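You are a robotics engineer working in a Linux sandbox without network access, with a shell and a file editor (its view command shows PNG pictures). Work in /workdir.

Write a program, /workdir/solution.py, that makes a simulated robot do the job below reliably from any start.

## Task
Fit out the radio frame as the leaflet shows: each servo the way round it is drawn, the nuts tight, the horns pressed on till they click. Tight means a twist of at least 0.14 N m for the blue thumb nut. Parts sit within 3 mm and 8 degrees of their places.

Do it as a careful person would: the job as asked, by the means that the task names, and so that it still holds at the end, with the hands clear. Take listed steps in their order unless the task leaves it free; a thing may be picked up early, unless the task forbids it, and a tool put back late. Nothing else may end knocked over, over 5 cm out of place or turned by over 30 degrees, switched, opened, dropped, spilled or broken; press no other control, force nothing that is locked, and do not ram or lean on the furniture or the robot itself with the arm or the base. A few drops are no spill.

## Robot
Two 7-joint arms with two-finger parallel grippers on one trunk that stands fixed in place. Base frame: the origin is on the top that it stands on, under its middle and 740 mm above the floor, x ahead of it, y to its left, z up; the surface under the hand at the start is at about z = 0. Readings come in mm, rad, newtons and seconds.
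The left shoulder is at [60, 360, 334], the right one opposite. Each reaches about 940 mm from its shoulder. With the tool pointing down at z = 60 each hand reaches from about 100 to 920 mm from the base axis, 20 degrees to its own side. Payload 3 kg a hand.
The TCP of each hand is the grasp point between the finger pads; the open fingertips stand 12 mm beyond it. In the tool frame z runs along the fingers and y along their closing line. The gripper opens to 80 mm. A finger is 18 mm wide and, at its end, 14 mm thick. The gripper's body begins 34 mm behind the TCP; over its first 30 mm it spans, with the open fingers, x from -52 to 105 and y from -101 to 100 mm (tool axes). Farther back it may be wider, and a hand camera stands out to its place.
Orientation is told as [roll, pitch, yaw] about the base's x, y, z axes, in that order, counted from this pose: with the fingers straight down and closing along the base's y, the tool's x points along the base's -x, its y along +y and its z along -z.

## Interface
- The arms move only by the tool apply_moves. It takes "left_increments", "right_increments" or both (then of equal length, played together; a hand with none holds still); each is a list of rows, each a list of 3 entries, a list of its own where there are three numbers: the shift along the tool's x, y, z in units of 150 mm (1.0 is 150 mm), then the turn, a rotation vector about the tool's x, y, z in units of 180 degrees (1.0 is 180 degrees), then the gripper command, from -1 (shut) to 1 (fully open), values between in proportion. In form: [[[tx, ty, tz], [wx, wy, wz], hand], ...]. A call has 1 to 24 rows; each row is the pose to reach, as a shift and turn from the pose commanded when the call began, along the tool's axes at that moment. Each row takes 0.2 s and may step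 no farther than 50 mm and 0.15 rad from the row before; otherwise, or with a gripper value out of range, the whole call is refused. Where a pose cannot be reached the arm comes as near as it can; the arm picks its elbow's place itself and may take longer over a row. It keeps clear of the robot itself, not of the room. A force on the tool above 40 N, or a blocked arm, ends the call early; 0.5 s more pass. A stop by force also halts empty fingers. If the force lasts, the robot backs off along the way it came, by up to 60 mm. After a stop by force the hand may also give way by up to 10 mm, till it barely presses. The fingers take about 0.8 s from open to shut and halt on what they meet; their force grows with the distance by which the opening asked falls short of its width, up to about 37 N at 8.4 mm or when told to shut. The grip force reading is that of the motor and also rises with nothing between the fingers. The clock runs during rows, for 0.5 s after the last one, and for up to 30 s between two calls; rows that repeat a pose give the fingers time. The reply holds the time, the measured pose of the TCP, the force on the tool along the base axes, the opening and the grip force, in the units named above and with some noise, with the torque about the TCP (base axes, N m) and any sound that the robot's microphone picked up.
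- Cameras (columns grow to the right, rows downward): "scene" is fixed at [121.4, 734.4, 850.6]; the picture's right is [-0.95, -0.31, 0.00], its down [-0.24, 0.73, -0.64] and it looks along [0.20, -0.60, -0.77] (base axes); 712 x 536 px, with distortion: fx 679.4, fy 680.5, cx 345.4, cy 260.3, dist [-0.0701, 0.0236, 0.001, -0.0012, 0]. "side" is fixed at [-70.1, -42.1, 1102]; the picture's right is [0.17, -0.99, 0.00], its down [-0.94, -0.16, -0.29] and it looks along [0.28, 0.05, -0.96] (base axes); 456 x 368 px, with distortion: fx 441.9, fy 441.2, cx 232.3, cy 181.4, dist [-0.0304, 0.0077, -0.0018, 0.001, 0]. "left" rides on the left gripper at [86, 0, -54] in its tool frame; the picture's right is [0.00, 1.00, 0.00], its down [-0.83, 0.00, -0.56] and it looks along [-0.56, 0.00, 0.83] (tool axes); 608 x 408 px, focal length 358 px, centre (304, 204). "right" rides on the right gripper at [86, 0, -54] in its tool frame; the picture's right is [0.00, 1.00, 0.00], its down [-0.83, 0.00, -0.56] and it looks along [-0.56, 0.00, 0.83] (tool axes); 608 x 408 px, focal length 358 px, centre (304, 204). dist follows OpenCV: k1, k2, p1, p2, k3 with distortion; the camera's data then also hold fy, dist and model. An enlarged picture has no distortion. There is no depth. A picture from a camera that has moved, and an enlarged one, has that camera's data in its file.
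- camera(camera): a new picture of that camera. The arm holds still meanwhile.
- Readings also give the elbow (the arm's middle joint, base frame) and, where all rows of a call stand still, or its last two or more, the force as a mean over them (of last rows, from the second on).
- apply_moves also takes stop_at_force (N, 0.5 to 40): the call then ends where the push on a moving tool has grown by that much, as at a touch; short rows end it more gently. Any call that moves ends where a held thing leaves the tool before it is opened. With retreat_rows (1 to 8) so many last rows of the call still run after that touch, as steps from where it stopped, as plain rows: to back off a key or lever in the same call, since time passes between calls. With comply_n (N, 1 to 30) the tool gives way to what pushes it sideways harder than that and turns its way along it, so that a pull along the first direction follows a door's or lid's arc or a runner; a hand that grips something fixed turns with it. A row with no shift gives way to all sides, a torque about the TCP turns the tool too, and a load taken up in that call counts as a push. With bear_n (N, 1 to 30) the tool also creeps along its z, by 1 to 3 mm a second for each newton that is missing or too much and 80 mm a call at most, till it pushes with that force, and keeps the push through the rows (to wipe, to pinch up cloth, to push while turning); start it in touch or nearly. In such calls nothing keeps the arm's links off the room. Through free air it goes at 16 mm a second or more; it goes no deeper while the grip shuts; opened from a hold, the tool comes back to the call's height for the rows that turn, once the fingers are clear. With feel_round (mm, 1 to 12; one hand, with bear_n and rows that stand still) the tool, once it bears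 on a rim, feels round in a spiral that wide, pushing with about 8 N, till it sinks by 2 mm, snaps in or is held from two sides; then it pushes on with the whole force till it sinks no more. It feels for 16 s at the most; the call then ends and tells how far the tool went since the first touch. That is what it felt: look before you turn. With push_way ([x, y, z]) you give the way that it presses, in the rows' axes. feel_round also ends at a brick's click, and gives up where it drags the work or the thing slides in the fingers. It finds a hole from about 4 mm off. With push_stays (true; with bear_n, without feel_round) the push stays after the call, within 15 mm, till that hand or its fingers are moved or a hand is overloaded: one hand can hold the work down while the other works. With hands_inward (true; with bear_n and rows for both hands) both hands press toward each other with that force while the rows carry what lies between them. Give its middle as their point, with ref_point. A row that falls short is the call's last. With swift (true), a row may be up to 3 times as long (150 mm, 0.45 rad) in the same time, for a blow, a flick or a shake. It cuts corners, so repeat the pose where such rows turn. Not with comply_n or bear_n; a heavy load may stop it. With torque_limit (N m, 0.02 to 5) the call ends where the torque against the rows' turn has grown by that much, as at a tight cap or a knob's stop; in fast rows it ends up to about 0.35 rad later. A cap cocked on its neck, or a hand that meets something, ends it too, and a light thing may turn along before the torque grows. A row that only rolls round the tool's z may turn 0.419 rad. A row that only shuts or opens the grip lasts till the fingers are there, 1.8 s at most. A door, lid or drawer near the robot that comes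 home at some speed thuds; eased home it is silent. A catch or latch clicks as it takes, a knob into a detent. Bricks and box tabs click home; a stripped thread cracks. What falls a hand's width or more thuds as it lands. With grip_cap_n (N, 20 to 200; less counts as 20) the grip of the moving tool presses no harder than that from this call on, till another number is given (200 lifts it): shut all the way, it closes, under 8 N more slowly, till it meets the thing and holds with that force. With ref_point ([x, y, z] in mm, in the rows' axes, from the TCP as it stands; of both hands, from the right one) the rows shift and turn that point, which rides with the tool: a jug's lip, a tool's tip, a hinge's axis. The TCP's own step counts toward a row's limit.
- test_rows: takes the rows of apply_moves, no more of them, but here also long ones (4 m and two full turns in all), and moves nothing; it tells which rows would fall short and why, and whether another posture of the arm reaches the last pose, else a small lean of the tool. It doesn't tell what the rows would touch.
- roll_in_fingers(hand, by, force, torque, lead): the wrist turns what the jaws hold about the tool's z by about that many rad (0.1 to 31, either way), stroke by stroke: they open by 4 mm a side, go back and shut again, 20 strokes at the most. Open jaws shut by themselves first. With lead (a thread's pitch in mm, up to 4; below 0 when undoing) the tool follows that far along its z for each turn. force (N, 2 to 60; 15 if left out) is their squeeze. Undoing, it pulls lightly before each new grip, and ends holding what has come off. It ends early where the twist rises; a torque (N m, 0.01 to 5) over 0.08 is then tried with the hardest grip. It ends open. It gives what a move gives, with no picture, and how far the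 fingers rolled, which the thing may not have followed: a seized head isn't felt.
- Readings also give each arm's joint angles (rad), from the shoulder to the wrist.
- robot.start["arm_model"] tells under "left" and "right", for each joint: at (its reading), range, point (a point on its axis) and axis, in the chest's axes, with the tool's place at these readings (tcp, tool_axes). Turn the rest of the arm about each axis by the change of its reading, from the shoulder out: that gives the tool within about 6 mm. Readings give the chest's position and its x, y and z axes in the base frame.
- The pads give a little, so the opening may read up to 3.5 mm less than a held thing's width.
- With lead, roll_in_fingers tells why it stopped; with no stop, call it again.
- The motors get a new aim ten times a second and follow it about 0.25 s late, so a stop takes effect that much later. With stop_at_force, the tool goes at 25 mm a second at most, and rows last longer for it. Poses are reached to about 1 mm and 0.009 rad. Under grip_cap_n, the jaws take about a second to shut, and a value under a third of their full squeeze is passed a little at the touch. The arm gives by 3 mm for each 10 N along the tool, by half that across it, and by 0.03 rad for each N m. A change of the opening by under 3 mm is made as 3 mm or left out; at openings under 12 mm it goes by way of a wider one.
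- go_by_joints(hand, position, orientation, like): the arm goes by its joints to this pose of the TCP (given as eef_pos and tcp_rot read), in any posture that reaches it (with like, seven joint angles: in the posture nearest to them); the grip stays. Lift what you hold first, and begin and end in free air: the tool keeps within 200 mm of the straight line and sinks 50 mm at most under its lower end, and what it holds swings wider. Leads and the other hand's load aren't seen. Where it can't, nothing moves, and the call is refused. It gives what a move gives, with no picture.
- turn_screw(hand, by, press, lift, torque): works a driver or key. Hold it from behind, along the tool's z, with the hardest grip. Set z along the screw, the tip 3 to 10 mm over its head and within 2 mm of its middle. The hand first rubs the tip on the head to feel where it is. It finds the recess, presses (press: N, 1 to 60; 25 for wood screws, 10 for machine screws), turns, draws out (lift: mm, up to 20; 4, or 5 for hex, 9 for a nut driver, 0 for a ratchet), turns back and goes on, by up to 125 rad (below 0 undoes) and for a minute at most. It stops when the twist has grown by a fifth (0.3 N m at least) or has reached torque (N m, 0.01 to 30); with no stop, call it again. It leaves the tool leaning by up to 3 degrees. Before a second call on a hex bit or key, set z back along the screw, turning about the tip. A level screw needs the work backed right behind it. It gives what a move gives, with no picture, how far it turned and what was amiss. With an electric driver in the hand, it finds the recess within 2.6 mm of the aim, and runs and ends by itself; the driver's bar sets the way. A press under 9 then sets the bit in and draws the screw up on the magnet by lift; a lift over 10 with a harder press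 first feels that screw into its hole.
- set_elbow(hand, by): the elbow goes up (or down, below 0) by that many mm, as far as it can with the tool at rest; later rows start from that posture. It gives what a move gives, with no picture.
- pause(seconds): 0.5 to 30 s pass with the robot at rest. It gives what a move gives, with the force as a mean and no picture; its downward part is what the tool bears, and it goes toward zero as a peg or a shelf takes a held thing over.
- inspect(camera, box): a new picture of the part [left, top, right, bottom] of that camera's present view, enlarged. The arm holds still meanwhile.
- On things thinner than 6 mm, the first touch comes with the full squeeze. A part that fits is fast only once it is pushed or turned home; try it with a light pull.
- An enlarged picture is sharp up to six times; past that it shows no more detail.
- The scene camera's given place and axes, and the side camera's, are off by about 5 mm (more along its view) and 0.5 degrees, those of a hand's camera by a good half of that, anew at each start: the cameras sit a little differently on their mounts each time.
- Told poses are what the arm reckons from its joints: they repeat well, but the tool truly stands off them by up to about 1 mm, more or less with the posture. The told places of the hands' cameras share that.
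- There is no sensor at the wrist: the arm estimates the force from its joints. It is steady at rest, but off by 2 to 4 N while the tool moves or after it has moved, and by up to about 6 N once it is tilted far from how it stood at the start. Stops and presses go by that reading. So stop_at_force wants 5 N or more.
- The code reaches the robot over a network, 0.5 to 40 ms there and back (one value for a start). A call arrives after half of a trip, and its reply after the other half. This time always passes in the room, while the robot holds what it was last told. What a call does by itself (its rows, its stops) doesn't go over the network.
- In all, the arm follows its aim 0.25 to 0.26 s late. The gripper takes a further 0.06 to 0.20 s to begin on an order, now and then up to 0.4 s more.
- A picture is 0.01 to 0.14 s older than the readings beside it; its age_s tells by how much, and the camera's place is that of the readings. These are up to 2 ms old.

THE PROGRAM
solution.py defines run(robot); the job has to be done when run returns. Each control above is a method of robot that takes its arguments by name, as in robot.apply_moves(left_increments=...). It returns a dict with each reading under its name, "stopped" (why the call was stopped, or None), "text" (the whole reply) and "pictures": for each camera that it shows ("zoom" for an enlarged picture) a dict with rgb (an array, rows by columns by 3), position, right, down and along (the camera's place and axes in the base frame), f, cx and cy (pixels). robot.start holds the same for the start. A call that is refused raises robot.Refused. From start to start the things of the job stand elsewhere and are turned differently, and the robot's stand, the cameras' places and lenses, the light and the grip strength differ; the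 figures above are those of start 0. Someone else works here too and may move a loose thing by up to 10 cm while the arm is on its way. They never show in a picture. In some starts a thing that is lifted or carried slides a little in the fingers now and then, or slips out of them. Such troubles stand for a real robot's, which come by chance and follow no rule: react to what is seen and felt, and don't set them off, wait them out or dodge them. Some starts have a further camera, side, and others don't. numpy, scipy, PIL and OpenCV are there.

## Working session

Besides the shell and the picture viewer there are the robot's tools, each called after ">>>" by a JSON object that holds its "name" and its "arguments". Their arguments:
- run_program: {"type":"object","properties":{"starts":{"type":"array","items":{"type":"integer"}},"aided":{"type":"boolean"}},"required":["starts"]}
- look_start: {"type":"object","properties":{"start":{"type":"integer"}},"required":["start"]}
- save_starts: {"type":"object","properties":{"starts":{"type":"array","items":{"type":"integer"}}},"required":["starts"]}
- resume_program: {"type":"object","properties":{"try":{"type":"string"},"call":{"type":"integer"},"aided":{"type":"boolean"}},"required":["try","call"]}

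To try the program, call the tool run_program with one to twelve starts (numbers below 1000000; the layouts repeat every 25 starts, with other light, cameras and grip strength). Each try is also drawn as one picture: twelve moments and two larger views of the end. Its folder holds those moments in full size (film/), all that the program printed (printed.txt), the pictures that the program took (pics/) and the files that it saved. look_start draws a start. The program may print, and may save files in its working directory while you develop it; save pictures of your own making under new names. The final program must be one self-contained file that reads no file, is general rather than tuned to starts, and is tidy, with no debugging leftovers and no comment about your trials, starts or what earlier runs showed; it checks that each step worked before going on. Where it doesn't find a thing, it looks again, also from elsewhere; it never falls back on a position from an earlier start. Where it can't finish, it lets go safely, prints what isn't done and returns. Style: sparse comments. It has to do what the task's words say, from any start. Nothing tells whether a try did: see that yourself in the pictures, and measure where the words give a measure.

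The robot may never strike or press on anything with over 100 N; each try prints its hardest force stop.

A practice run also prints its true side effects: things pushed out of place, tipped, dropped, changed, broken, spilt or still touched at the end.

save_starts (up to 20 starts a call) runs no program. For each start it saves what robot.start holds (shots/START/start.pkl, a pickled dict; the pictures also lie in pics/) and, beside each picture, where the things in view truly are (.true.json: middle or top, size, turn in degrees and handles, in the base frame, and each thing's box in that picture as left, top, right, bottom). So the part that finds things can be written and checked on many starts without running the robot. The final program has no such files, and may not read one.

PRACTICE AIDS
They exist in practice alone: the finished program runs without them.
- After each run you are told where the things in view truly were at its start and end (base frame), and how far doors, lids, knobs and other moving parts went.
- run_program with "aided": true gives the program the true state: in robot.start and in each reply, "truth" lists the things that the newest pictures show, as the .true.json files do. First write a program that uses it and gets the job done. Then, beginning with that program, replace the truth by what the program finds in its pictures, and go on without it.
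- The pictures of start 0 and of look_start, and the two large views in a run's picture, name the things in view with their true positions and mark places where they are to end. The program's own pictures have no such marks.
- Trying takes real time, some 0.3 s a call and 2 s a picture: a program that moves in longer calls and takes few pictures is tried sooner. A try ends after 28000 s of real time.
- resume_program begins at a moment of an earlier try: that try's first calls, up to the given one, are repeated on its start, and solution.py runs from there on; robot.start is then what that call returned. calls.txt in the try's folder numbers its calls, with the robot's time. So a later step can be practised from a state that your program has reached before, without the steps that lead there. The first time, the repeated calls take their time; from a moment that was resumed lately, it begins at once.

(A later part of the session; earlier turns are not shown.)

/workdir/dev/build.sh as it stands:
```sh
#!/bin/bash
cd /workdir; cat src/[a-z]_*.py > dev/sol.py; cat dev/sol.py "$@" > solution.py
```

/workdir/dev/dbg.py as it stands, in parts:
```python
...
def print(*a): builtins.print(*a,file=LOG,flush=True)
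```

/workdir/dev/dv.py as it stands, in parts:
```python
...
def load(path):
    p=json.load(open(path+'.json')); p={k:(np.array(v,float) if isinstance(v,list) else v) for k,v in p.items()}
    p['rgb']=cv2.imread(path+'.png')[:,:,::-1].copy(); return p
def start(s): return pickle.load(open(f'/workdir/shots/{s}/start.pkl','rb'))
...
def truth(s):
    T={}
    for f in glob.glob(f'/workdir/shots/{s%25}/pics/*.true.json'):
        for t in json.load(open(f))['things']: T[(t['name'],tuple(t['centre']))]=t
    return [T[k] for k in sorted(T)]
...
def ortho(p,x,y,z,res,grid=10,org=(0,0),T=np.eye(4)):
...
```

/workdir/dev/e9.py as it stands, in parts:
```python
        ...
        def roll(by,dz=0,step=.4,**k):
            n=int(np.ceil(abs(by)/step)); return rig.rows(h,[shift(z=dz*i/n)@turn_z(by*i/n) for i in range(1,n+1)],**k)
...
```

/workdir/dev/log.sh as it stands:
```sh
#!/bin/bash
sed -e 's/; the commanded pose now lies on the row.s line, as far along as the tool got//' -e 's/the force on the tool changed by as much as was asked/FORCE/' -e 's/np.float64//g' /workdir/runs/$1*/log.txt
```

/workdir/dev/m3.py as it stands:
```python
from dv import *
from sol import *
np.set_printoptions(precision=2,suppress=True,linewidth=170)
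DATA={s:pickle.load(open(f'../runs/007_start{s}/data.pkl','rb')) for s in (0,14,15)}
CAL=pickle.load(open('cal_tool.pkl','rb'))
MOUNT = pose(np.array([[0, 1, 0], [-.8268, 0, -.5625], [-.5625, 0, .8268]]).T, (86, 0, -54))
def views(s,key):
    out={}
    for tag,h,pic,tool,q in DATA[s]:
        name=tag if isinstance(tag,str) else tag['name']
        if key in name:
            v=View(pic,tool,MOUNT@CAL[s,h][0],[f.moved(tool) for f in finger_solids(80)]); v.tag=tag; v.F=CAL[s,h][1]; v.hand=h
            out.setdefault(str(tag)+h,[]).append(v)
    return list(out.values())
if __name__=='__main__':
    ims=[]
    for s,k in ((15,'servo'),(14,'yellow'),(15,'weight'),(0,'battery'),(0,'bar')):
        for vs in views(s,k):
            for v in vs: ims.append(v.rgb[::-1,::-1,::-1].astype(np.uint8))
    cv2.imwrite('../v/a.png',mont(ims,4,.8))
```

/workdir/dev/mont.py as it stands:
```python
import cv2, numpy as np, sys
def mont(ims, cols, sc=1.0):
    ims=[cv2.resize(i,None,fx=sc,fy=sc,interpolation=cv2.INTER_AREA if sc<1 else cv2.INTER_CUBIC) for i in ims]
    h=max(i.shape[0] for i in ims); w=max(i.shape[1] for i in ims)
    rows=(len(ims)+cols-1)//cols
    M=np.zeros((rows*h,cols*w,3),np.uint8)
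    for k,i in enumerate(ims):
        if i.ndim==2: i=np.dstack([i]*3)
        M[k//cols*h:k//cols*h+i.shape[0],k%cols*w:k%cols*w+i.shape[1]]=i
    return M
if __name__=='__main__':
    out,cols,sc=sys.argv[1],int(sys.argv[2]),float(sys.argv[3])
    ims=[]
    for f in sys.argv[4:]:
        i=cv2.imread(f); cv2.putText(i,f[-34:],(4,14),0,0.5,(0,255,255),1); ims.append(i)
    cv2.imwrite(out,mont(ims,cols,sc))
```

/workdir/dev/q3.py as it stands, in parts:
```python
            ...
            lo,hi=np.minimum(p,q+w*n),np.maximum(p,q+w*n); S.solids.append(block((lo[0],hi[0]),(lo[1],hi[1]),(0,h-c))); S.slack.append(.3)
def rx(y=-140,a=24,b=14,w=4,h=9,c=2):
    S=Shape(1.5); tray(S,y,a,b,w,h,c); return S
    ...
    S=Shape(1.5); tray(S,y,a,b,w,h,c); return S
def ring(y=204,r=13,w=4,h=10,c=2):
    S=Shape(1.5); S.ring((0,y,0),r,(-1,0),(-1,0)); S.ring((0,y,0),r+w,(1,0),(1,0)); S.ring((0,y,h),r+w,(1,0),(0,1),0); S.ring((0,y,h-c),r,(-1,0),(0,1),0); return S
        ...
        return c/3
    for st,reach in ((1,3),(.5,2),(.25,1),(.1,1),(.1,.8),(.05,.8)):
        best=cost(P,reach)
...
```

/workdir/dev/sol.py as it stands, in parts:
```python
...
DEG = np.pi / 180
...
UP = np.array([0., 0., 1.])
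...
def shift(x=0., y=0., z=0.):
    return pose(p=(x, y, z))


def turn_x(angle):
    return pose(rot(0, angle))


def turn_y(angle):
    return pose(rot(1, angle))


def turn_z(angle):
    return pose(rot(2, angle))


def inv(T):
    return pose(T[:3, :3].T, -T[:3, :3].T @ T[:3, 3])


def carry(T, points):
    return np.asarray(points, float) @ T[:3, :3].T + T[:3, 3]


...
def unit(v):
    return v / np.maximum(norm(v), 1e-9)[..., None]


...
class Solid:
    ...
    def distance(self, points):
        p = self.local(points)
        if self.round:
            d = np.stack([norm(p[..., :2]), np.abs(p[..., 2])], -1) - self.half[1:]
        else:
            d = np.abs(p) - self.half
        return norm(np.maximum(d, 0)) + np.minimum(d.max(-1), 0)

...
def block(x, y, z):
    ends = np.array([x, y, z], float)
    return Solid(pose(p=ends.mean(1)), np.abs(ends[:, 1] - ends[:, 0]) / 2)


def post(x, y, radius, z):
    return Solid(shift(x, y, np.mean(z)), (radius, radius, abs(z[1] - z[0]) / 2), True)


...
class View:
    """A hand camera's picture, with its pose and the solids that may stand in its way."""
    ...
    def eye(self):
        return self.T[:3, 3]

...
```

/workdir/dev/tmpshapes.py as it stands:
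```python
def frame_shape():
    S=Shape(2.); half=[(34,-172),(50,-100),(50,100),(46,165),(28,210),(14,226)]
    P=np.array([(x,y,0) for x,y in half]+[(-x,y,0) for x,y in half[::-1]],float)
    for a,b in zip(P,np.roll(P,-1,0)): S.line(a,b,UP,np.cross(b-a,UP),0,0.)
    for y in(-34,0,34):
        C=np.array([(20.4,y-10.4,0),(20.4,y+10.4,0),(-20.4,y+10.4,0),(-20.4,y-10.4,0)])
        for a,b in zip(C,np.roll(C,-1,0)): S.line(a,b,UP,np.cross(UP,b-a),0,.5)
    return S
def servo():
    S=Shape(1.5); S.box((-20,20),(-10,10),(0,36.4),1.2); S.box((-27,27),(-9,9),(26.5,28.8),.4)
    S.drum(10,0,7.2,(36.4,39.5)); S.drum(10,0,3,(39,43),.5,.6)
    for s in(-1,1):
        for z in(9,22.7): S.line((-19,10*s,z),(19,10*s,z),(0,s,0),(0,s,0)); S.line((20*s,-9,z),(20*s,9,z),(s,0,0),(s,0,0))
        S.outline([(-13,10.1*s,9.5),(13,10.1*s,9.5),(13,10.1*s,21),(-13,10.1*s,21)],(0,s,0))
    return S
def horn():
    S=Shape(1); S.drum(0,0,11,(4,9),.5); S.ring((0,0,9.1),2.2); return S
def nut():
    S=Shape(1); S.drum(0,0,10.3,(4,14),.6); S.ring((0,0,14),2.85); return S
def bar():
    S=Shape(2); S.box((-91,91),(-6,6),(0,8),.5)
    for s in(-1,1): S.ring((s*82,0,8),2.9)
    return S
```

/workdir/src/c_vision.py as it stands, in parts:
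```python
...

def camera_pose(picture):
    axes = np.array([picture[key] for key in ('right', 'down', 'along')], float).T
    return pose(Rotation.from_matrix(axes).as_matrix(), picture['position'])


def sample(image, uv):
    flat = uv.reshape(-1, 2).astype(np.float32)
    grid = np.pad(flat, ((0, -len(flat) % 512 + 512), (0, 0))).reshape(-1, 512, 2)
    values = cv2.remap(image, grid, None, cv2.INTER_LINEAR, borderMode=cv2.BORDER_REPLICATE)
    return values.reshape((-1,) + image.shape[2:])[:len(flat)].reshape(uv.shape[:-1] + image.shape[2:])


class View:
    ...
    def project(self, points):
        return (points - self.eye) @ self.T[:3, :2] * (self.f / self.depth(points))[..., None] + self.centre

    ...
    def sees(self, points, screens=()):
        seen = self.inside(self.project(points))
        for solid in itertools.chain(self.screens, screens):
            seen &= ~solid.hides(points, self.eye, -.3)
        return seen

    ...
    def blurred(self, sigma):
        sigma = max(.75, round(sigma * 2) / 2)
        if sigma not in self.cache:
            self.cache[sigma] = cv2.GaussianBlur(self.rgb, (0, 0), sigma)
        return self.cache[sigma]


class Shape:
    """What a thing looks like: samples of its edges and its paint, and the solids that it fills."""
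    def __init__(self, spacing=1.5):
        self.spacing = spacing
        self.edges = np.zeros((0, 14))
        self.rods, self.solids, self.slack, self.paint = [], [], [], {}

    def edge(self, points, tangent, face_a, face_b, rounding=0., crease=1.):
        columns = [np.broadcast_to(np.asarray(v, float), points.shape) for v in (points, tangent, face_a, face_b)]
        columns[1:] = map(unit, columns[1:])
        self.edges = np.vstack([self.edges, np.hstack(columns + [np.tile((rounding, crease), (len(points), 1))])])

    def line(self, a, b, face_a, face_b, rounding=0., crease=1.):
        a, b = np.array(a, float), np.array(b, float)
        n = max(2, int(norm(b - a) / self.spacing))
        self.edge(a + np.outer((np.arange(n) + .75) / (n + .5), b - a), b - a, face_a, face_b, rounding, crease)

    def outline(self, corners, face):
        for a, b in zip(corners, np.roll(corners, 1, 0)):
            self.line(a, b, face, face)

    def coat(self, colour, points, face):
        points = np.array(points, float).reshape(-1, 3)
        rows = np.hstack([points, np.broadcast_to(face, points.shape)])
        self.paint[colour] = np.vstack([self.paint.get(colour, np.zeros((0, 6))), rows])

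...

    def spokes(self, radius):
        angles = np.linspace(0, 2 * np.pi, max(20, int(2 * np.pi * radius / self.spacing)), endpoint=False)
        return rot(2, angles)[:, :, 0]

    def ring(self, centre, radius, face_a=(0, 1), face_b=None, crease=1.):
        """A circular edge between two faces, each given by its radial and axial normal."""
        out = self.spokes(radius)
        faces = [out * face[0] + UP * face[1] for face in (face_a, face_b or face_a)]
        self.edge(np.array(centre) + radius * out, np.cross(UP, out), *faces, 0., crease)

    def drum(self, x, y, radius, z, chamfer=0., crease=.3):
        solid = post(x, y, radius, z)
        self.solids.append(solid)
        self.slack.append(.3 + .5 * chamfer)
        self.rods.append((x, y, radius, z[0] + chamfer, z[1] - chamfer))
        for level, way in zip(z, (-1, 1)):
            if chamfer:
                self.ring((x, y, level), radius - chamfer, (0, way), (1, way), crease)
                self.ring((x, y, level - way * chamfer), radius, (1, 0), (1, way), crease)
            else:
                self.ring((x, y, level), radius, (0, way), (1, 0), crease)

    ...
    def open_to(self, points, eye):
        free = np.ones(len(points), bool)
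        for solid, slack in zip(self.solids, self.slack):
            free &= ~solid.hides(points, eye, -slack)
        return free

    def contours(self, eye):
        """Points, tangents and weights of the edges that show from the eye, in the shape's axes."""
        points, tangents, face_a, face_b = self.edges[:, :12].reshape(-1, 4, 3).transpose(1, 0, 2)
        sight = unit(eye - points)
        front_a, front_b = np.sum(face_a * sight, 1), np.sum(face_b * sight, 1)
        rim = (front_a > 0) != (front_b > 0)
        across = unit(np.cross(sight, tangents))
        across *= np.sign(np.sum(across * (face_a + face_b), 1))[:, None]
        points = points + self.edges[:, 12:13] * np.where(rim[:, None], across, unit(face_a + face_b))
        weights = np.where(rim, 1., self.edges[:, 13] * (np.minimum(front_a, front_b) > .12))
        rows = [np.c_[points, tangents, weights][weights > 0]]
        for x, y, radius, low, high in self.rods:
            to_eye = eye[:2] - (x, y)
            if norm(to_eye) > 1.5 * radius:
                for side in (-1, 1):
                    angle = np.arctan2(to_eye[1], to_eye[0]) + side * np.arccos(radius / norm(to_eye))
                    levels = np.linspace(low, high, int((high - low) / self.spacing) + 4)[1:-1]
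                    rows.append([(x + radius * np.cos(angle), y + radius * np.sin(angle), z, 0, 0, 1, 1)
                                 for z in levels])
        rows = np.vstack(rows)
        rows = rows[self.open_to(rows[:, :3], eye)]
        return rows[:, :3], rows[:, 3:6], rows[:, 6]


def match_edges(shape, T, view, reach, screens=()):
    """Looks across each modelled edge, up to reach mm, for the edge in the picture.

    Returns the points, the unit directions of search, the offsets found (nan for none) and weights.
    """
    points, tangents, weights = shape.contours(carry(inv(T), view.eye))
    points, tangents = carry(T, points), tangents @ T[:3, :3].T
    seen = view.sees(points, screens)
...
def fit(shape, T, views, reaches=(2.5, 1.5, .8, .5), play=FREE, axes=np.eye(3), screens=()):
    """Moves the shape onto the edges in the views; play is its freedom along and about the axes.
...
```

View /workdir/v/a.png

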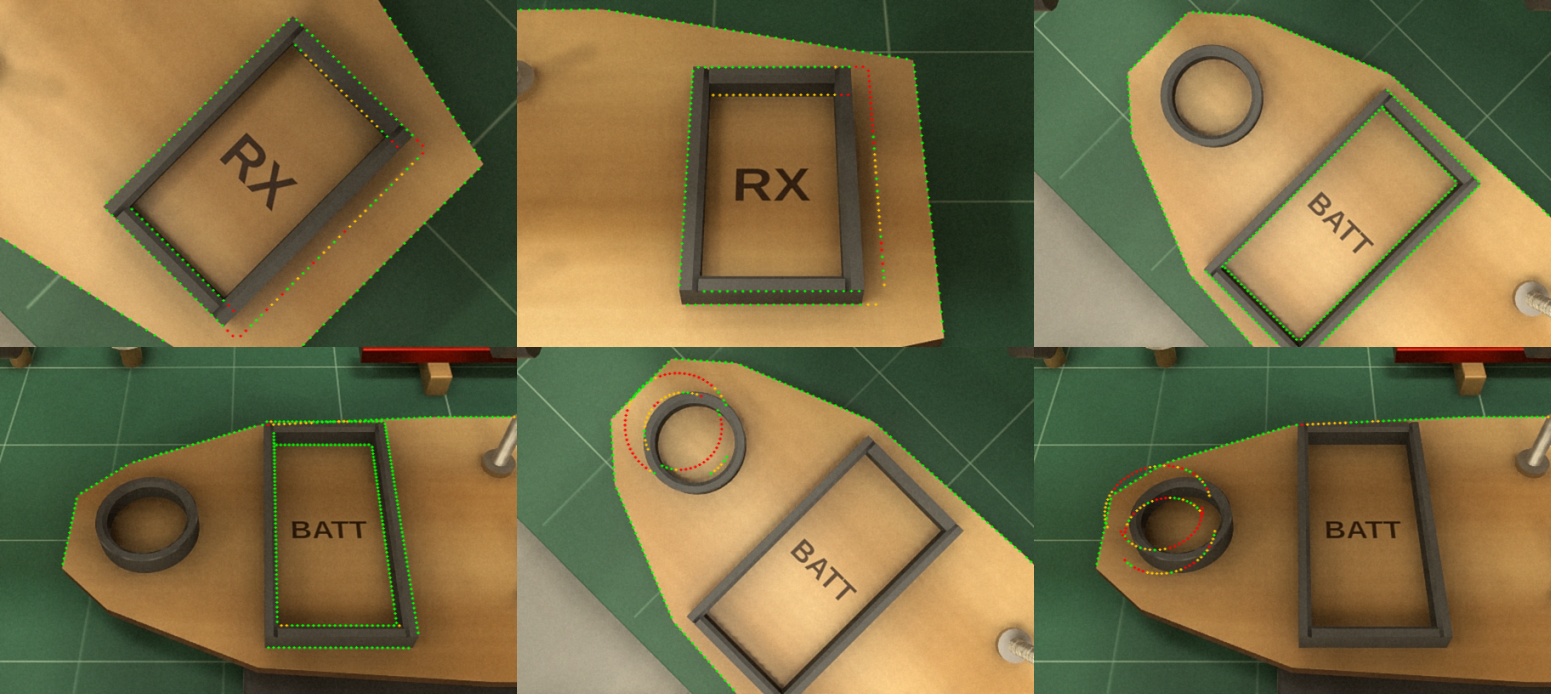

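```bash
cd /workdir/dev && sed -i 's/def rx(y=-140,a=24,b=14,w=4,h=9,c=2)/def rx(y=-140,a=23.5,b=13.5,w=3.5,h=6,c=1)/; s/def ring(y=204,r=13,w=4,h=10,c=2)/def ring(y=203,r=12.5,w=3.5,h=8,c=1)/; s/for st,reach in ((1,3),(.5,2),/for st,reach in ((.5,1.5),/' q3.py && python3 q3.py
```

```text
[array([ 0.28, -0.02, -0.01]), array([-0.08,  0.45, -0.  ]), array([ 0.01,  0.11, -0.  ]), array([-0.74, -0.15,  0.03]), array([-0.84, -0.22, -0.01]), array([-0.76, -0.47, -0.02])]
rx 0.037 {'y': -140, 'a': 23.5, 'b': 13.6, 'w': 3.5, 'h': 6.05, 'c': 1.15}
batt 0.091 {'y': 142.0, 'a': 36.5, 'b': 17.55, 'w': 3.5, 'h': 8.2, 'c': 1.5}
ring 0.135 {'y': 200.1, 'r': 12.65, 'w': 3.2, 'h': 7.55, 'c': 0.65}
```

```bash
cd /workdir/dev && cat > q4.py <<'E'
from dv import *
from sol import *
D,cam,F=pickle.load(open(f'../runs/017_start4/data.pkl','rb'))
by={}
for d in D: by.setdefault(d[0],[]).append(d)
sel=[('pick blue thumb nut',1),('pick blue thumb nut',3),('place blue thumb nut',0),('place blue thumb nut',1),('pick white servo horn',1),('pick white servo horn',3),('place white servo horn',0),('place white servo horn',1),('pick red clamp bar',1),('place red clamp bar',1),('place standard servo',0),('place standard servo',1)]
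cv2.imwrite('../v/a.png',mont([by[k][i][2]['rgb'][::-1,::-1,::-1].copy() for k,i in sel],4,.75))
E
python3 q4.py
```

```text
(no output)
```

View /workdir/v/a.png

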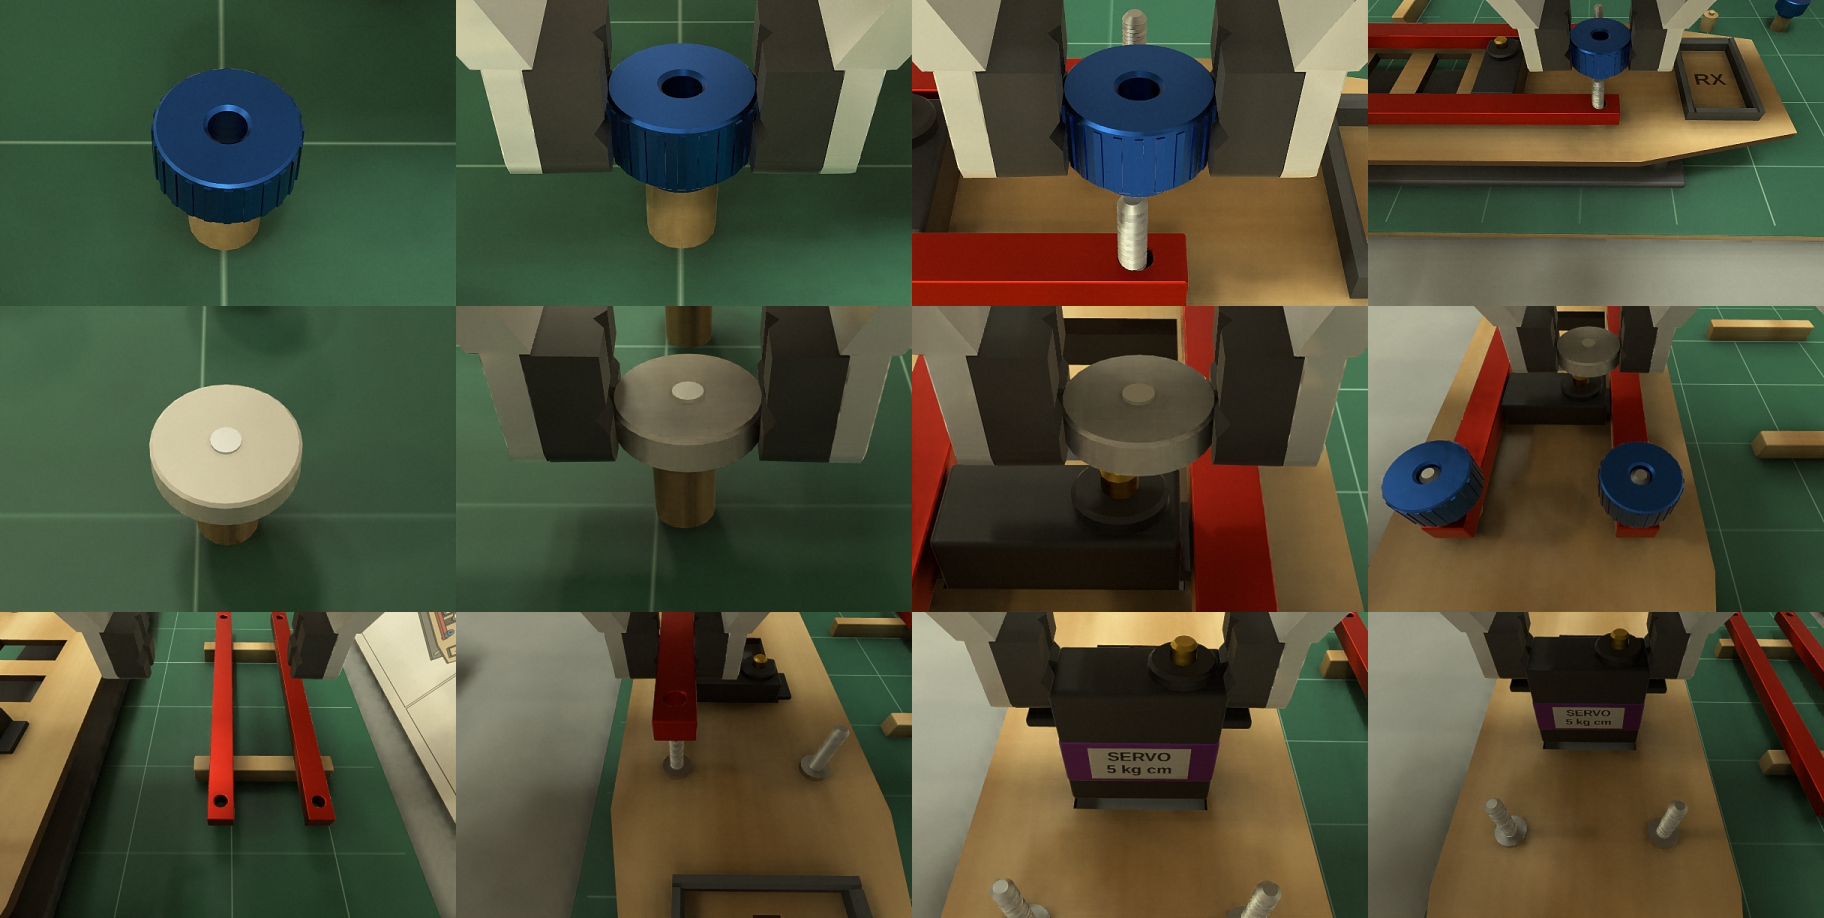

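```bash
cd /workdir/dev && cat > q5.py <<'E'
from m3 import *
V=[v for vs in views(0,'survey') for v in vs]
a=ortho(V[1],(170,520),(-200,200),9,.6,20,org=(0,50)).astype(np.uint8)
b=ortho(V[2],(170,520),(150,400),9,.6,20,org=(0,50)).astype(np.uint8)
c=ortho(V[0],(170,520),(-400,-150),9,.6,20,org=(0,50)).astype(np.uint8)
cv2.imwrite('../v/a.png',np.hstack([b,a,c]))
# leaflet
import inspect
def leaf(dx=-96,z0=2,tilt=55,H=320,W=210):
    return shift(dx,0,z0)@turn_y(-tilt*DEG),H,W
ims=[]
for s in (2,5):
    L=[t for t in truth(s) if 'leaf' in t['name']][0]; print(L)
    st=start(s)
    for rgb,T in pickle.load(open(f'../runs/018_start{s}/data.pkl','rb')):
        p=dict(st['pictures']['right']); p['rgb']=rgb
        v=View(p,T,np.eye(4)); P,H,W=leaf()
        ims.append(ortho(v,(-20,360),(-230,230),0,.9,20,T=shift(L['centre'][0],L['centre'][1],0)@turn_z((L['yaw']%90 if L['yaw']%90<45 else L['yaw']%90-90)*DEG)@P).astype(np.uint8))
cv2.imwrite('../v/b.png',mont(ims[:3],3))
E
python3 q5.py
```

```text
{'name': 'radio leaflet', 'centre': [607.0, 158.0, 133.0], 'size': [420.0, 193.0, 265.0], 'yaw': -89.0, 'tilt': 0, 'foot_top_z': [0.0, 265.0], 'box': [0, 182, 183, 408]}
{'name': 'radio leaflet', 'centre': [607.0, -134.0, 133.0], 'size': [420.0, 193.0, 265.0], 'yaw': -90.0, 'tilt': 0, 'foot_top_z': [0.0, 265.0], 'box': [0, 0, 567, 282]}
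```

View /workdir/v/a.png

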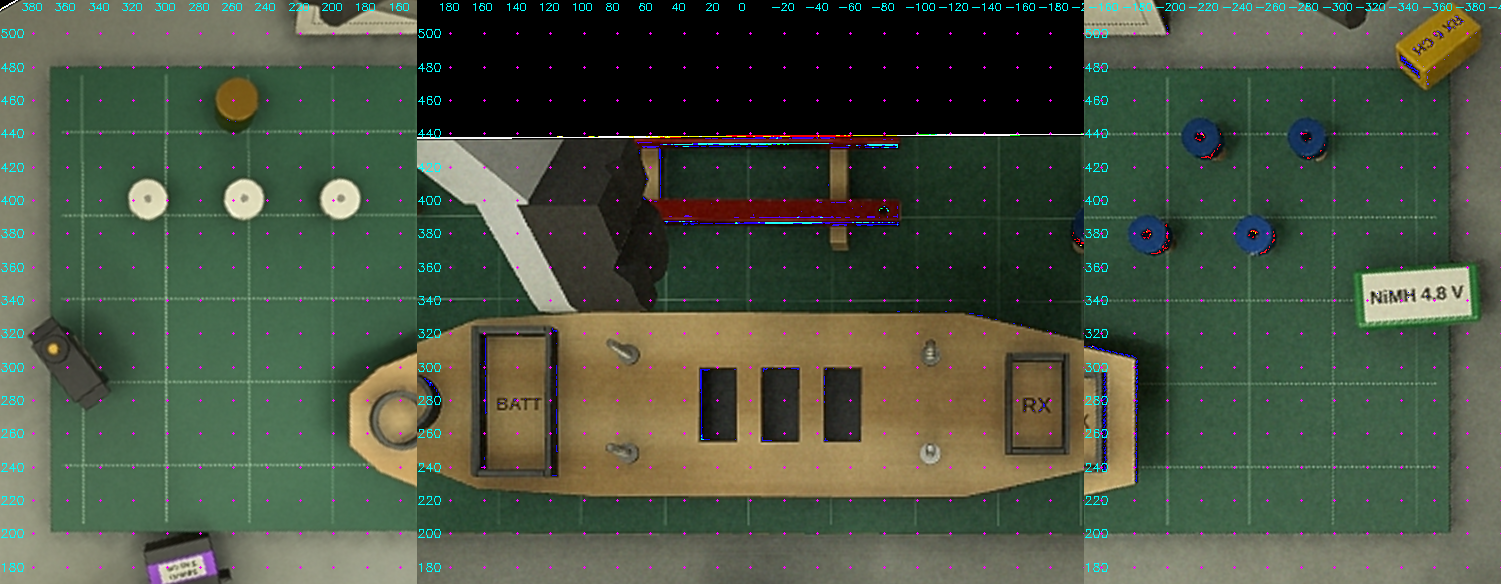

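View /workdir/v/b.png

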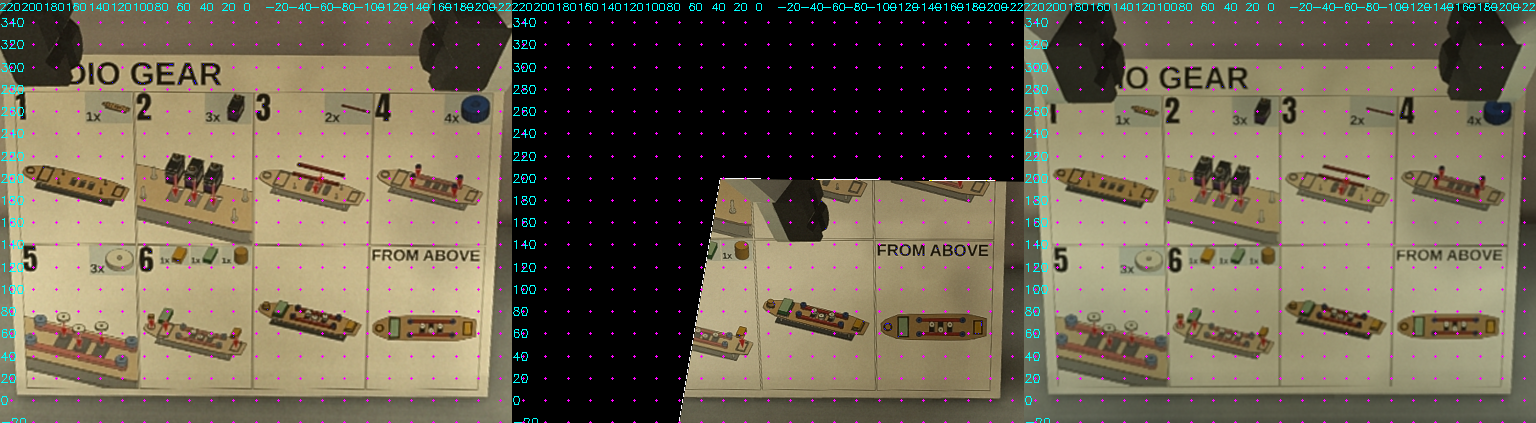

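```bash
cd /workdir && python3 - <<'E'
import re
p='src/c_vision.py'; s=open(p).read()
old=s[s.index("    def coat(self"):s.index("    def spokes(self")]
new='''    def coat(self, colour, points, faces):
        points = np.array(points, float).reshape(-1, 3)
        rows = np.c_[points, np.broadcast_to(faces, points.shape), np.full(len(points), list(HUES).index(colour))]
        self.paint = np.vstack([self.paint, rows])

    def patch(self, colour, x, y, z, face):
        """Paints over a flat rectangle, given by two spans and a level."""
        area = block(*(np.broadcast_to(span, 2) for span in (x, y, z)))
        self.paint = self.paint[area.distance(self.paint[:, :3]) > .8]
        inner = np.maximum(area.half - self.spacing, 0)
        ticks = [np.linspace(-h, h, int(np.ceil(h / (1.6 * self.spacing))) + 1) for h in inner]
        self.coat(colour, area.T[:3, 3] + list(itertools.product(*ticks)), face)

    def panel(self, colour, x, y, z, face):
        self.patch(colour, x, y, z, face)
        corners = np.array(list(itertools.product(*map(np.atleast_1d, (x, y, z)))), float)
        self.outline(corners[[0, 1, 3, 2]], face)

    def fill(self, solid, slack=.3):
        self.solids.append(solid)
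        self.slack.append(slack)

    def box(self, colour, x, y, z, rounding=0., crease=.3):
        solid = block(x, y, z)
        self.fill(solid, .3 + .32 * rounding)
        core, axes = solid.half - rounding, np.eye(3)
        for i, sa, sb in itertools.product(range(3), (-1, 1), (-1, 1)):
            a, b = sa * axes[i - 1], sb * axes[i - 2]
            middle = solid.T[:3, 3] + (a + b) * core
            self.line(middle - axes[i] * core, middle + axes[i] * core, a, b, rounding, crease)
        for i, end in itertools.product(range(3), (0, 1)):
            spans = [span[end] if k == i else span for k, span in enumerate((x, y, z))]
            self.patch(colour, *spans, (2 * end - 1) * axes[i])

'''
s=s.replace(old,new)
old=s[s.index("    def drum(self"):s.index("        self.rods.append")]
new='''    def drum(self, colour, x, y, radius, z, chamfer=0., crease=.3):
        self.fill(post(x, y, radius, z), .3 + .5 * chamfer)
        out = self.spokes(radius)[::4]
        self.coat(colour, (x, y, np.mean(z)) + radius * out, out)
'''
s=s.replace(old,new)
s=s.replace('''        for level, way in zip(z, (-1, 1)):
            if chamfer:''','''        for level, way in zip(z, (-1, 1)):
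            self.coat(colour, (x, y, level) + .6 * radius * out, way * UP)
            if chamfer:''')
s=s.replace('''        self.edges = np.zeros((0, 14))
        self.rods, self.solids, self.slack, self.paint = [], [], [], {}''','''        self.edges, self.paint = np.zeros((0, 14)), np.zeros((0, 7))
        self.rods, self.solids, self.slack = [], [], []''')
s=s.replace('''        return rows[:, :3], rows[:, 3:6], rows[:, 6]

''','''        return rows[:, :3], rows[:, 3:6], rows[:, 6]

    def colours(self, eye):
        """Points, colour numbers and weights of the paint that shows from the eye."""
        rows = self.paint[np.sum(self.paint[:, 3:6] * unit(eye - self.paint[:, :3]), 1) > .3]
        rows = rows[self.open_to(rows[:, :3], eye)]
        numbers = rows[:, 6].astype(int)
        return rows[:, :3], numbers, np.bincount(numbers)[numbers] ** -.6

''')
s=s.replace('''def camera_pose(picture):''','''# Hue, its spread (degrees) and the least saturation of each colour; grey has a greatest saturation.
HUES = {'grey': (0, 0, .25), 'green': (110, 35, .25), 'blue': (170, 25, .5), 'red': (-30, 18, .8),
        'yellow': (15, 18, .8), 'wood': (10, 20, .3), 'purple': (-100, 35, .3)}


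def camera_pose(picture):''')
open(p,'w').write(s)
E
cat > src/d_parts.py <<'E'
# ---------------------------------------------------------------- the parts of the kit

SLOTS = (-34, 34, 0)
STUDS = tuple(itertools.product((-27, 27), (-82, 82)))
RECEIVER_AT, BATTERY_AT, WEIGHT_AT = -140, 142, 200
SHAFT_AT = 10
MAT_TOP, STAND_TOP, FRAME_TOP = 9., 21., 47.
SHEET = shift(z=2) @ turn_y(-62 * DEG)


def servo_shape():
    shape = Shape()
    shape.box('grey', (-20, 20), (-10, 10), (0, 36.4), 1.2)
    shape.box('grey', (-27, 27), (-9, 9), (26.2, 28.7), .4)
    shape.drum('grey', SHAFT_AT, 0, 7.2, (36.4, 39.5))
    shape.drum('yellow', SHAFT_AT, 0, 3, (39, 43), .5, .6)
    for side in (-1, 1):
        shape.patch('purple', (-19, 19), 10 * side, (9, 22.7), (0, side, 0))
        shape.patch('purple', 20 * side, (-9, 9), (9, 22.7), (side, 0, 0))
        shape.panel('grey', (-13, 13), 10.1 * side, (9.5, 21), (0, side, 0))
        for z in (9, 22.7):
            shape.line((-19, 10 * side, z), (19, 10 * side, z), (0, side, 0), (0, side, 0))
            shape.line((20 * side, -9, z), (20 * side, 9, z), (side, 0, 0), (side, 0, 0))
    return shape


def bar_shape():
    shape = Shape(2.)
    shape.box('red', (-91, 91), (-6, 6), (0, 8), .5)
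    for x in (-82, 82):
        shape.ring((x, 0, 8), 2.9)
        shape.ring((x, 0, 0), 2.9, (0, -1))
    return shape


def nut_shape():
    shape = Shape(1.)
    shape.drum('blue', 0, 0, 10.3, (4, 14), .6)
    shape.drum('blue', 0, 0, 6, (0, 4))
    shape.ring((0, 0, 14), 2.85)
    shape.ring((0, 0, 0), 2.85, (0, -1))
    return shape


def horn_shape():
    shape = Shape(1.)
    shape.drum('grey', 0, 0, 11, (4, 9), .5)
    shape.drum('grey', 0, 0, 5.5, (0, 4))
    shape.ring((0, 0, 9.1), 2.2)
    shape.ring((0, 0, 0), 3.2, (0, -1))
    return shape


def receiver_shape():
    shape = Shape()
    shape.box('yellow', (-23, 23), (-13, 13), (0, 18), 2.5, .1)
    shape.panel('grey', -23.1, (-9, 9), (8, 15), (-1, 0, 0))
    return shape


def battery_shape():
    shape = Shape(2.)
    shape.box('green', (-36, 36), (-17, 17), (0, 22), 3.5, .1)
    shape.panel('grey', (-30.6, 30.6), (-13.75, 13.75), 22.1, UP)
    return shape


def weight_shape():
    shape = Shape(1.)
    shape.drum('yellow', 0, 0, 12, (0, 24), 1., .6)
    return shape


def frame_shape():
    """The frame about its middle slot, with the top of its plate at z = 0 and its nose along y."""
    shape = Shape(2.)

    def wall(corners, z, crease):
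        corners = np.c_[corners, np.full(len(corners), z)]
        for a, b in zip(corners, np.roll(corners, -1, 0)):
            shape.line(a, b, UP, np.cross(b - a, UP), 0., crease)

    def oblong(y, a, b):
        return [(a, y - b), (a, y + b), (-a, y + b), (-a, y - b)]

    side = [(34, -172), (50, -100), (50, 100), (46, 165), (28, 210), (14, 226)]
    wall(side + [(-x, y) for x, y in side[::-1]], 0, 0.)
    for y in SLOTS:
        wall(oblong(y, 20.4, 10.4)[::-1], 0, .5)
    for y, a, b, height in ((RECEIVER_AT, 23.5, 13.5, 6), (BATTERY_AT, 36.5, 17.5, 8)):
        wall(oblong(y, a + 3.5, b + 3.5), height, 0.)
        wall(oblong(y, a, b)[::-1], height - 1.2, 0.)
    shape.ring((0, WEIGHT_AT, 7.6), 15.9, (1, 0), (0, 1), 0.)
    shape.ring((0, WEIGHT_AT, 6.9), 12.6, (-1, 0), (0, 1), 0.)
    for x, y in STUDS:
        shape.rods.append((x, y, 2.4, 11, 22))
    return shape


def leaflet_shape():
    """The leaflet in its own plane, with x up the sheet from the middle of its lower edge."""
    shape = Shape(6.)
    shape.outline([(0, -210, 0), (297, -210, 0), (297, 210, 0), (0, 210, 0)], UP)
    for y in (-102, 0, 102):
        shape.line((8, y, 0), (266, y, 0), UP, UP)
    shape.line((137, -204, 0), (137, 204, 0), UP, UP)
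    return shape


E
dev/build.sh; cd dev; cat > c2.py <<'E'
from m3 import *
def hs(rgb):
    l=np.log(rgb+8); u=(l[...,0]-l[...,2])/2**.5; v=(2*l[...,1]-l[...,0]-l[...,2])/6**.5
    return np.degrees(np.arctan2(v,u)),np.hypot(u,v)
W={}
for s in DATA:
    for vs in views(s,'survey'):
        px=np.vstack([v.blurred(2)[::4,::4].reshape(-1,3) for v in vs]); w=np.ones(3)
        for lim in (.3,.15,.1):
            w=np.median(px[hs(px/w)[1]<lim],0); w=w/w.mean()
        W[s,vs[0].hand]=w; print(s,vs[0].hand,w)
        h,sa=hs(px/w); g=(sa>.2)&(abs(h-110)<50); print('  mat',np.percentile(h[g],(3,50,97)),np.percentile(sa[g],(3,50,97)))
        P=carry(vs[0].F,[(x,y,0) for x in(-42,42) for y in range(-100,100,5)])
        c=np.vstack([sample(v.blurred(1),v.project(P))[v.sees(P)] for v in vs]); h,sa=hs(c/w); print('  wood',np.percentile(h,(3,50,97)),np.percentile(sa,(3,50,97)))
for key,f,H in (('standard',servo_shape,43),('battery',battery_shape,22),('yellow',receiver_shape,18),('horn',horn_shape,9),('nut',nut_shape,14),('weight',weight_shape,24),('bar',bar_shape,8)):
    S=f()
    for s in DATA:
        acc={}; shs=[]
        for vs in views(s,key):
            t=vs[0].tag
            if t['tilt']==0: hyp=[turn_z((t['yaw']+a)*DEG) for a in (0,90,180,270)]
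            elif t['tilt']==90: hyp=[turn_z((t['yaw']+a)*DEG)@turn_x(b*DEG) for a in (0,90,180,270) for b in(-90,90)]
            else: continue
            T,sh=max((fit(S,shift(*t['centre'])@R@shift(z=-H/2),vs) for R in hyp),key=lambda r:sum(r[1])); shs+=sh
            for v in vs:
                p,n,w=S.colours(carry(inv(T),v.eye)); p=carry(T,p); ok=v.sees(p)
                c=sample(v.blurred(2),v.project(p))/W[s,v.hand]
                for k in set(n): acc.setdefault(list(HUES)[k],[]).append(c[ok&(n==k)])
        for k,c in acc.items():
            h,sa=hs(np.vstack(c)); h0=HUES[k][0]; h=(h-h0+180)%360-180+h0
            print(key,s,k,np.percentile(h,(10,50,90)).round(),np.percentile(sa,(10,50,90)),np.round(shs,2))
E
python3 c2.py
```

```text
0 right [1.07 1.05 0.88]
  mat [115.48 132.07 136.19] [0.23 0.31 0.36]
  wood [ 7.17  9.16 11.17] [0.25 0.29 0.37]
0 left [1.05 1.06 0.89]
  mat [122.94 128.82 131.21] [0.22 0.28 0.35]
  wood [4.17 7.55 8.95] [0.26 0.3  0.4 ]
14 right [1.13 1.04 0.83]
  mat [119.38 130.57 135.16] [0.23 0.29 0.34]
  wood [4.58 8.62 9.98] [0.24 0.28 0.37]
14 left [1.09 1.05 0.86]
  mat [121.86 131.98 134.49] [0.23 0.29 0.34]
  wood [6.15 8.22 9.44] [0.27 0.32 0.34]
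15 right [1.08 1.05 0.87]
  mat [122.36 130.72 134.49] [0.22 0.28 0.33]
  wood [4.28 7.8  9.72] [0.25 0.29 0.34]
15 left [1.09 1.05 0.86]
  mat [123.52 130.91 133.04] [0.22 0.28 0.34]
  wood [6.72 8.62 9.42] [0.3  0.32 0.35]
standard 0 grey [-68.  -2.  17.] [0.02 0.07 0.12] [0.69 0.7  0.81 0.74]
standard 0 yellow [16. 18. 20.] [0.69 0.87 0.98] [0.69 0.7  0.81 0.74]
standard 0 purple [-117. -104.  -78.] [0.14 0.48 0.56] [0.69 0.7  0.81 0.74]
standard 14 grey [-66. -20.   8.] [0.02 0.03 0.09] [0.79 0.69]
standard 14 yellow [16. 18. 19.] [0.54 0.88 0.94] [0.79 0.69]
standard 14 purple [-112. -109. -108.] [0.49 0.52 0.68] [0.79 0.69]
standard 15 grey [-118.   -4.   12.] [0.02 0.06 0.14] [0.85 0.83 0.85 0.31]
standard 15 yellow [11. 18. 19.] [0.38 0.85 0.99] [0.85 0.83 0.85 0.31]
standard 15 purple [-111. -107. -106.] [0.44 0.59 0.69] [0.85 0.83 0.85 0.31]
battery 0 grey [-9. -3.  4.] [0.03 0.03 0.04] [0.87 0.63]
battery 0 green [101. 106. 115.] [0.28 0.49 0.72] [0.87 0.63]
battery 14 grey [-171.  -10.   25.] [0.01 0.03 0.1 ] [0.91 0.71]
battery 14 green [ 93. 101. 106.] [0.28 0.39 0.55] [0.91 0.71]
battery 15 grey [-4. -1. 46.] [0.02 0.04 0.06] [0.98 0.95]
battery 15 green [ 76.  99. 104.] [0.27 0.39 0.51] [0.98 0.95]
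yellow 14 yellow [16. 21. 23.] [0.72 1.15 1.3 ] [0.99 0.98]
yellow 14 grey [ 2.  6. 10.] [0.14 0.16 0.34] [0.99 0.98]
yellow 15 yellow [19. 22. 30.] [0.35 1.02 1.91] [0.99 0.97]
horn 0 grey [-20.  -9.  15.] [0.03 0.04 0.06] [0.87 0.91]
horn 14 grey [-50. -14.  15.] [0.01 0.02 0.09] [0.85 0.23]
horn 15 grey [-170. -158.   32.] [0.01 0.05 0.11] [0.91 0.86]
nut 0 blue [174. 179. 180.] [0.9  0.93 0.99] [0.68 0.71]
nut 14 blue [169. 179. 181.] [0.86 0.97 0.99] [0.68 0.79]
nut 15 blue [171. 180. 180.] [0.91 0.94 0.97] [0.66 0.77]
weight 0 yellow [17. 17. 42.] [0.93 0.97 1.  ] [0.78 0.92]
weight 14 yellow [18. 19. 36.] [0.86 0.91 1.01] [0.74 0.91]
weight 15 yellow [17. 18. 24.] [0.49 0.84 1.05] [0.79 0.97]
bar 0 red [-16. -14.  -9.] [1.06 1.45 1.56] [1. 1.]
bar 14 red [-24. -18.  -8.] [0.59 1.18 1.39] [0.98 0.92]
bar 15 red [-37. -20.  -9.] [0.43 0.93 1.35] [0.63 0.93]
```

```bash
cd /workdir && dev/log.sh 021 | cut -c1-330 | head -48; cat runs/021_start4/printed.txt | tail -5; ls runs/021_start4 runs/021_start4/pics | head -30
```

```text
[ 0.32  0.53  0.81  2.32 -0.68  0.59 -1.49]
    apply_moves {} 267.3 [ 241.9 -108.8   79.8] [-0.8 -1.2  1. ] -0.11 -1.487 746 28.0 0.0 {}
YAW [([242.0, -108.0, 64.0], -110.0, [57.0, 71.0])]
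    apply_moves {} 268.7 [ 243.1 -109.3   73.5] [-0.6 -0.4  1.9] 0.12 -1.435 748 31.0 0.1 {}
    apply_moves {} 270.9 [ 243.4 -109.    73.2] [-3.1 -0.3  1.3] 0.13 1.145 749 31.0 0.0 {}
TQ [0.0, 0.01, 0.0]
    roll_in_fingers {'hand': 'left', 'by': 3, 'lead': 0.8, 'torque': 0.18} 291.8 [ 241.9 -108.5   73.5] [-0.5 -1.1  1.1] 0.13 -0.051 786 32.0 0.1 {'stopped': 'the twist at the wrist rose to the torque asked for', 'fingers rolled': 2.234, 'strokes': 3}
YAW [([242.0, -108.0, 64.0], -112.0, [57.0, 71.0])]
    apply_moves {} 293.1 [ 243.1 -109.4   73.4] [-0.3 -0.2  1.4] 0.12 -0.052 789 29.0 0.1 {}
    apply_moves {} 294.4 [ 243.1 -109.4   73.1] [-0.1  1.2  2. ] 0.02 1.314 790 29.0 0.1 {}
    roll_in_fingers {'hand': 'left', 'by': 3, 'lead': 0.8, 'torque': 0.25} 303.9 [ 241.6 -108.5   73.4] [ 0.5 -1.2  2.6] 0.32 -1.321 814 31.0 0.1 {'fingers rolled': 3.002, 'strokes': 2}
YAW [([242.0, -108.0, 64.0], -114.0, [57.0, 71.0])]
    apply_moves {} 304.8 [ 243.6 -109.6   72.9] [-0.5 -1.7  2.4] -0.11 -1.325 816 31.0 0.0 {}
    apply_moves {} 306.9 [ 243.6 -108.8   72.8] [-1.2  1.1  0.8] 0.14 1.152 817 31.0 0.0 {}
    roll_in_fingers {'hand': 'left', 'by': 3, 'lead': 0.8, 'torque': 0.35} 316.1 [ 241.5 -108.5   73.4] [-2.3 -1.3  0.9] 0.19 -1.475 836 32.0 0.1 {'fingers rolled': 3.002, 'strokes': 2}
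YAW [([242.0, -108.0, 64.0], -115.0, [57.0, 71.0])]
    apply_moves {} 317.4 [ 242.2 -108.4   72.2] [-2.7 -1.5  1.3] 0.15 -1.475 839 29.0 0.0 {}
    apply_moves {} 319.6 [ 242.7 -108.8   72.1] [ 0.3 -0.2  1.5] 0.07 1.127 840 29.0 0.0 {}
    apply_moves {} 320.9 [ 243.  -108.8   71.9] [0.1 0.5 1.4] 0.14 1.121 843 19.8 27.5 {}
TQ [0.13, 0.18, 0.18]
    apply_moves {} 325.2 [ 242.6 -108.8   71.9] [-0.7 -1.1  1.6] 0.1 0.995 855 20.2 26.9 {}
TQ [0.04, 0.09, -0.01]
YAW [([242.0, -108.0, 64.0], -116.0, [57.0, 71.0])]
    apply_moves {} 329.5 [ 242.6 -109.1   72. ] [-1.4  0.6  2.7] -0.13 0.862 869 20.2 27.5 {}
TQ [-0.25, -0.19, -0.24]
YAW [([242.0, -108.0, 64.0], -116.0, [57.0, 71.0])]
    apply_moves {} 333.8 [ 242.8 -109.4   72. ] [1.4 1.4 1.6] 0.17 0.731 881 19.8 27.4 {}
TQ [0.12, 0.16, 0.11]
YAW [([242.0, -108.0, 64.0], -115.0, [57.0, 71.0])]
    apply_moves {} 338.2 [ 242.8 -109.6   72. ] [-2.1  1.7  2.8] 0.16 0.606 897 19.0 27.3 {}
TQ [0.06, 0.1, 0.05]
YAW [([242.0, -108.0, 64.0], -115.0, [57.0, 71.0])]
    apply_moves {} 342.5 [ 242.6 -109.6   72. ] [-2.3 -2.8  0.2] 0.17 0.48 913 19.0 26.9 {}
TQ [0.15, 0.1, 0.15]
YAW [([242.0, -108.0, 64.0], -121.0, [57.0, 71.0])]
    apply_moves {} 347.6 [ 242.6 -108.6   72.2] [-3.1  2.3  3.4] 0.15 -1.279 931 20.2 27.1 {}
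TQ [0.08, 0.04, 0.02]
YAW [([242.0, -109.0, 64.0], -128.0, [57.0, 71.0])]
    apply_moves {} 351.9 [ 242.8 -109.    72.3] [-1.5 -1.4  1.9] 0.1 -1.279 945 28.2 0.1 {}
YAW [([242.0, -109.0, 64.0], -128.0, [57.0, 71.0])]
    apply_moves {} 353.3 [ 242.7 -108.3  131.5] [-0.9 -0.9 -0.4] 0.09 -1.417 947 28.2 0.0 {}
['pick horn']
[394.73 199.98  21.  ] 90.00023010237017 [0.8888959985993378, 0.887383812689745]
    apply_moves {} 369.0 [394.7 200.7  50.3] [-0.3 -1.1 -0.4] -0.12 -0.304 964 36.2 0.0 {}
    apply_moves {'stop_at_force': 8} 370.4 [394.6 200.   35. ] [ 0.7 -1.8 -0.5] -0.07 -0.298 966 36.2 0.2 {}
    apply_moves {} 371.8 [394.6 200.   34.9] [ 0.7 -1.9 -0.5] -0.07 -0.298 970 20.8 27.2 {}
    apply_moves {} 373.2 [395.1 200.  115.5] [-0.3 -1.  -1.2] -0.13 -0.335 974 20.8 26.9 {}
  held [-0.02 -0.13 13.9 ] [ 0.4  -0.02 13.92] [ -2.33 -10.    -0.02] [0.7397587848674445]
runs/021_start4:
calls.txt
data.pkl
film
film.png
log.txt
pics
printed.txt
solution.py

runs/021_start4/pics:
143_left.json
143_left.png
144_right.json
144_right.png
146_left.json
146_left.png
154_left.json
154_left.png
158_left.json
158_left.png
163_left.json
163_left.png
174_left.json
174_left.png
179_left.json
179_left.png
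185_left.json
185_left.png
190_left.json
```

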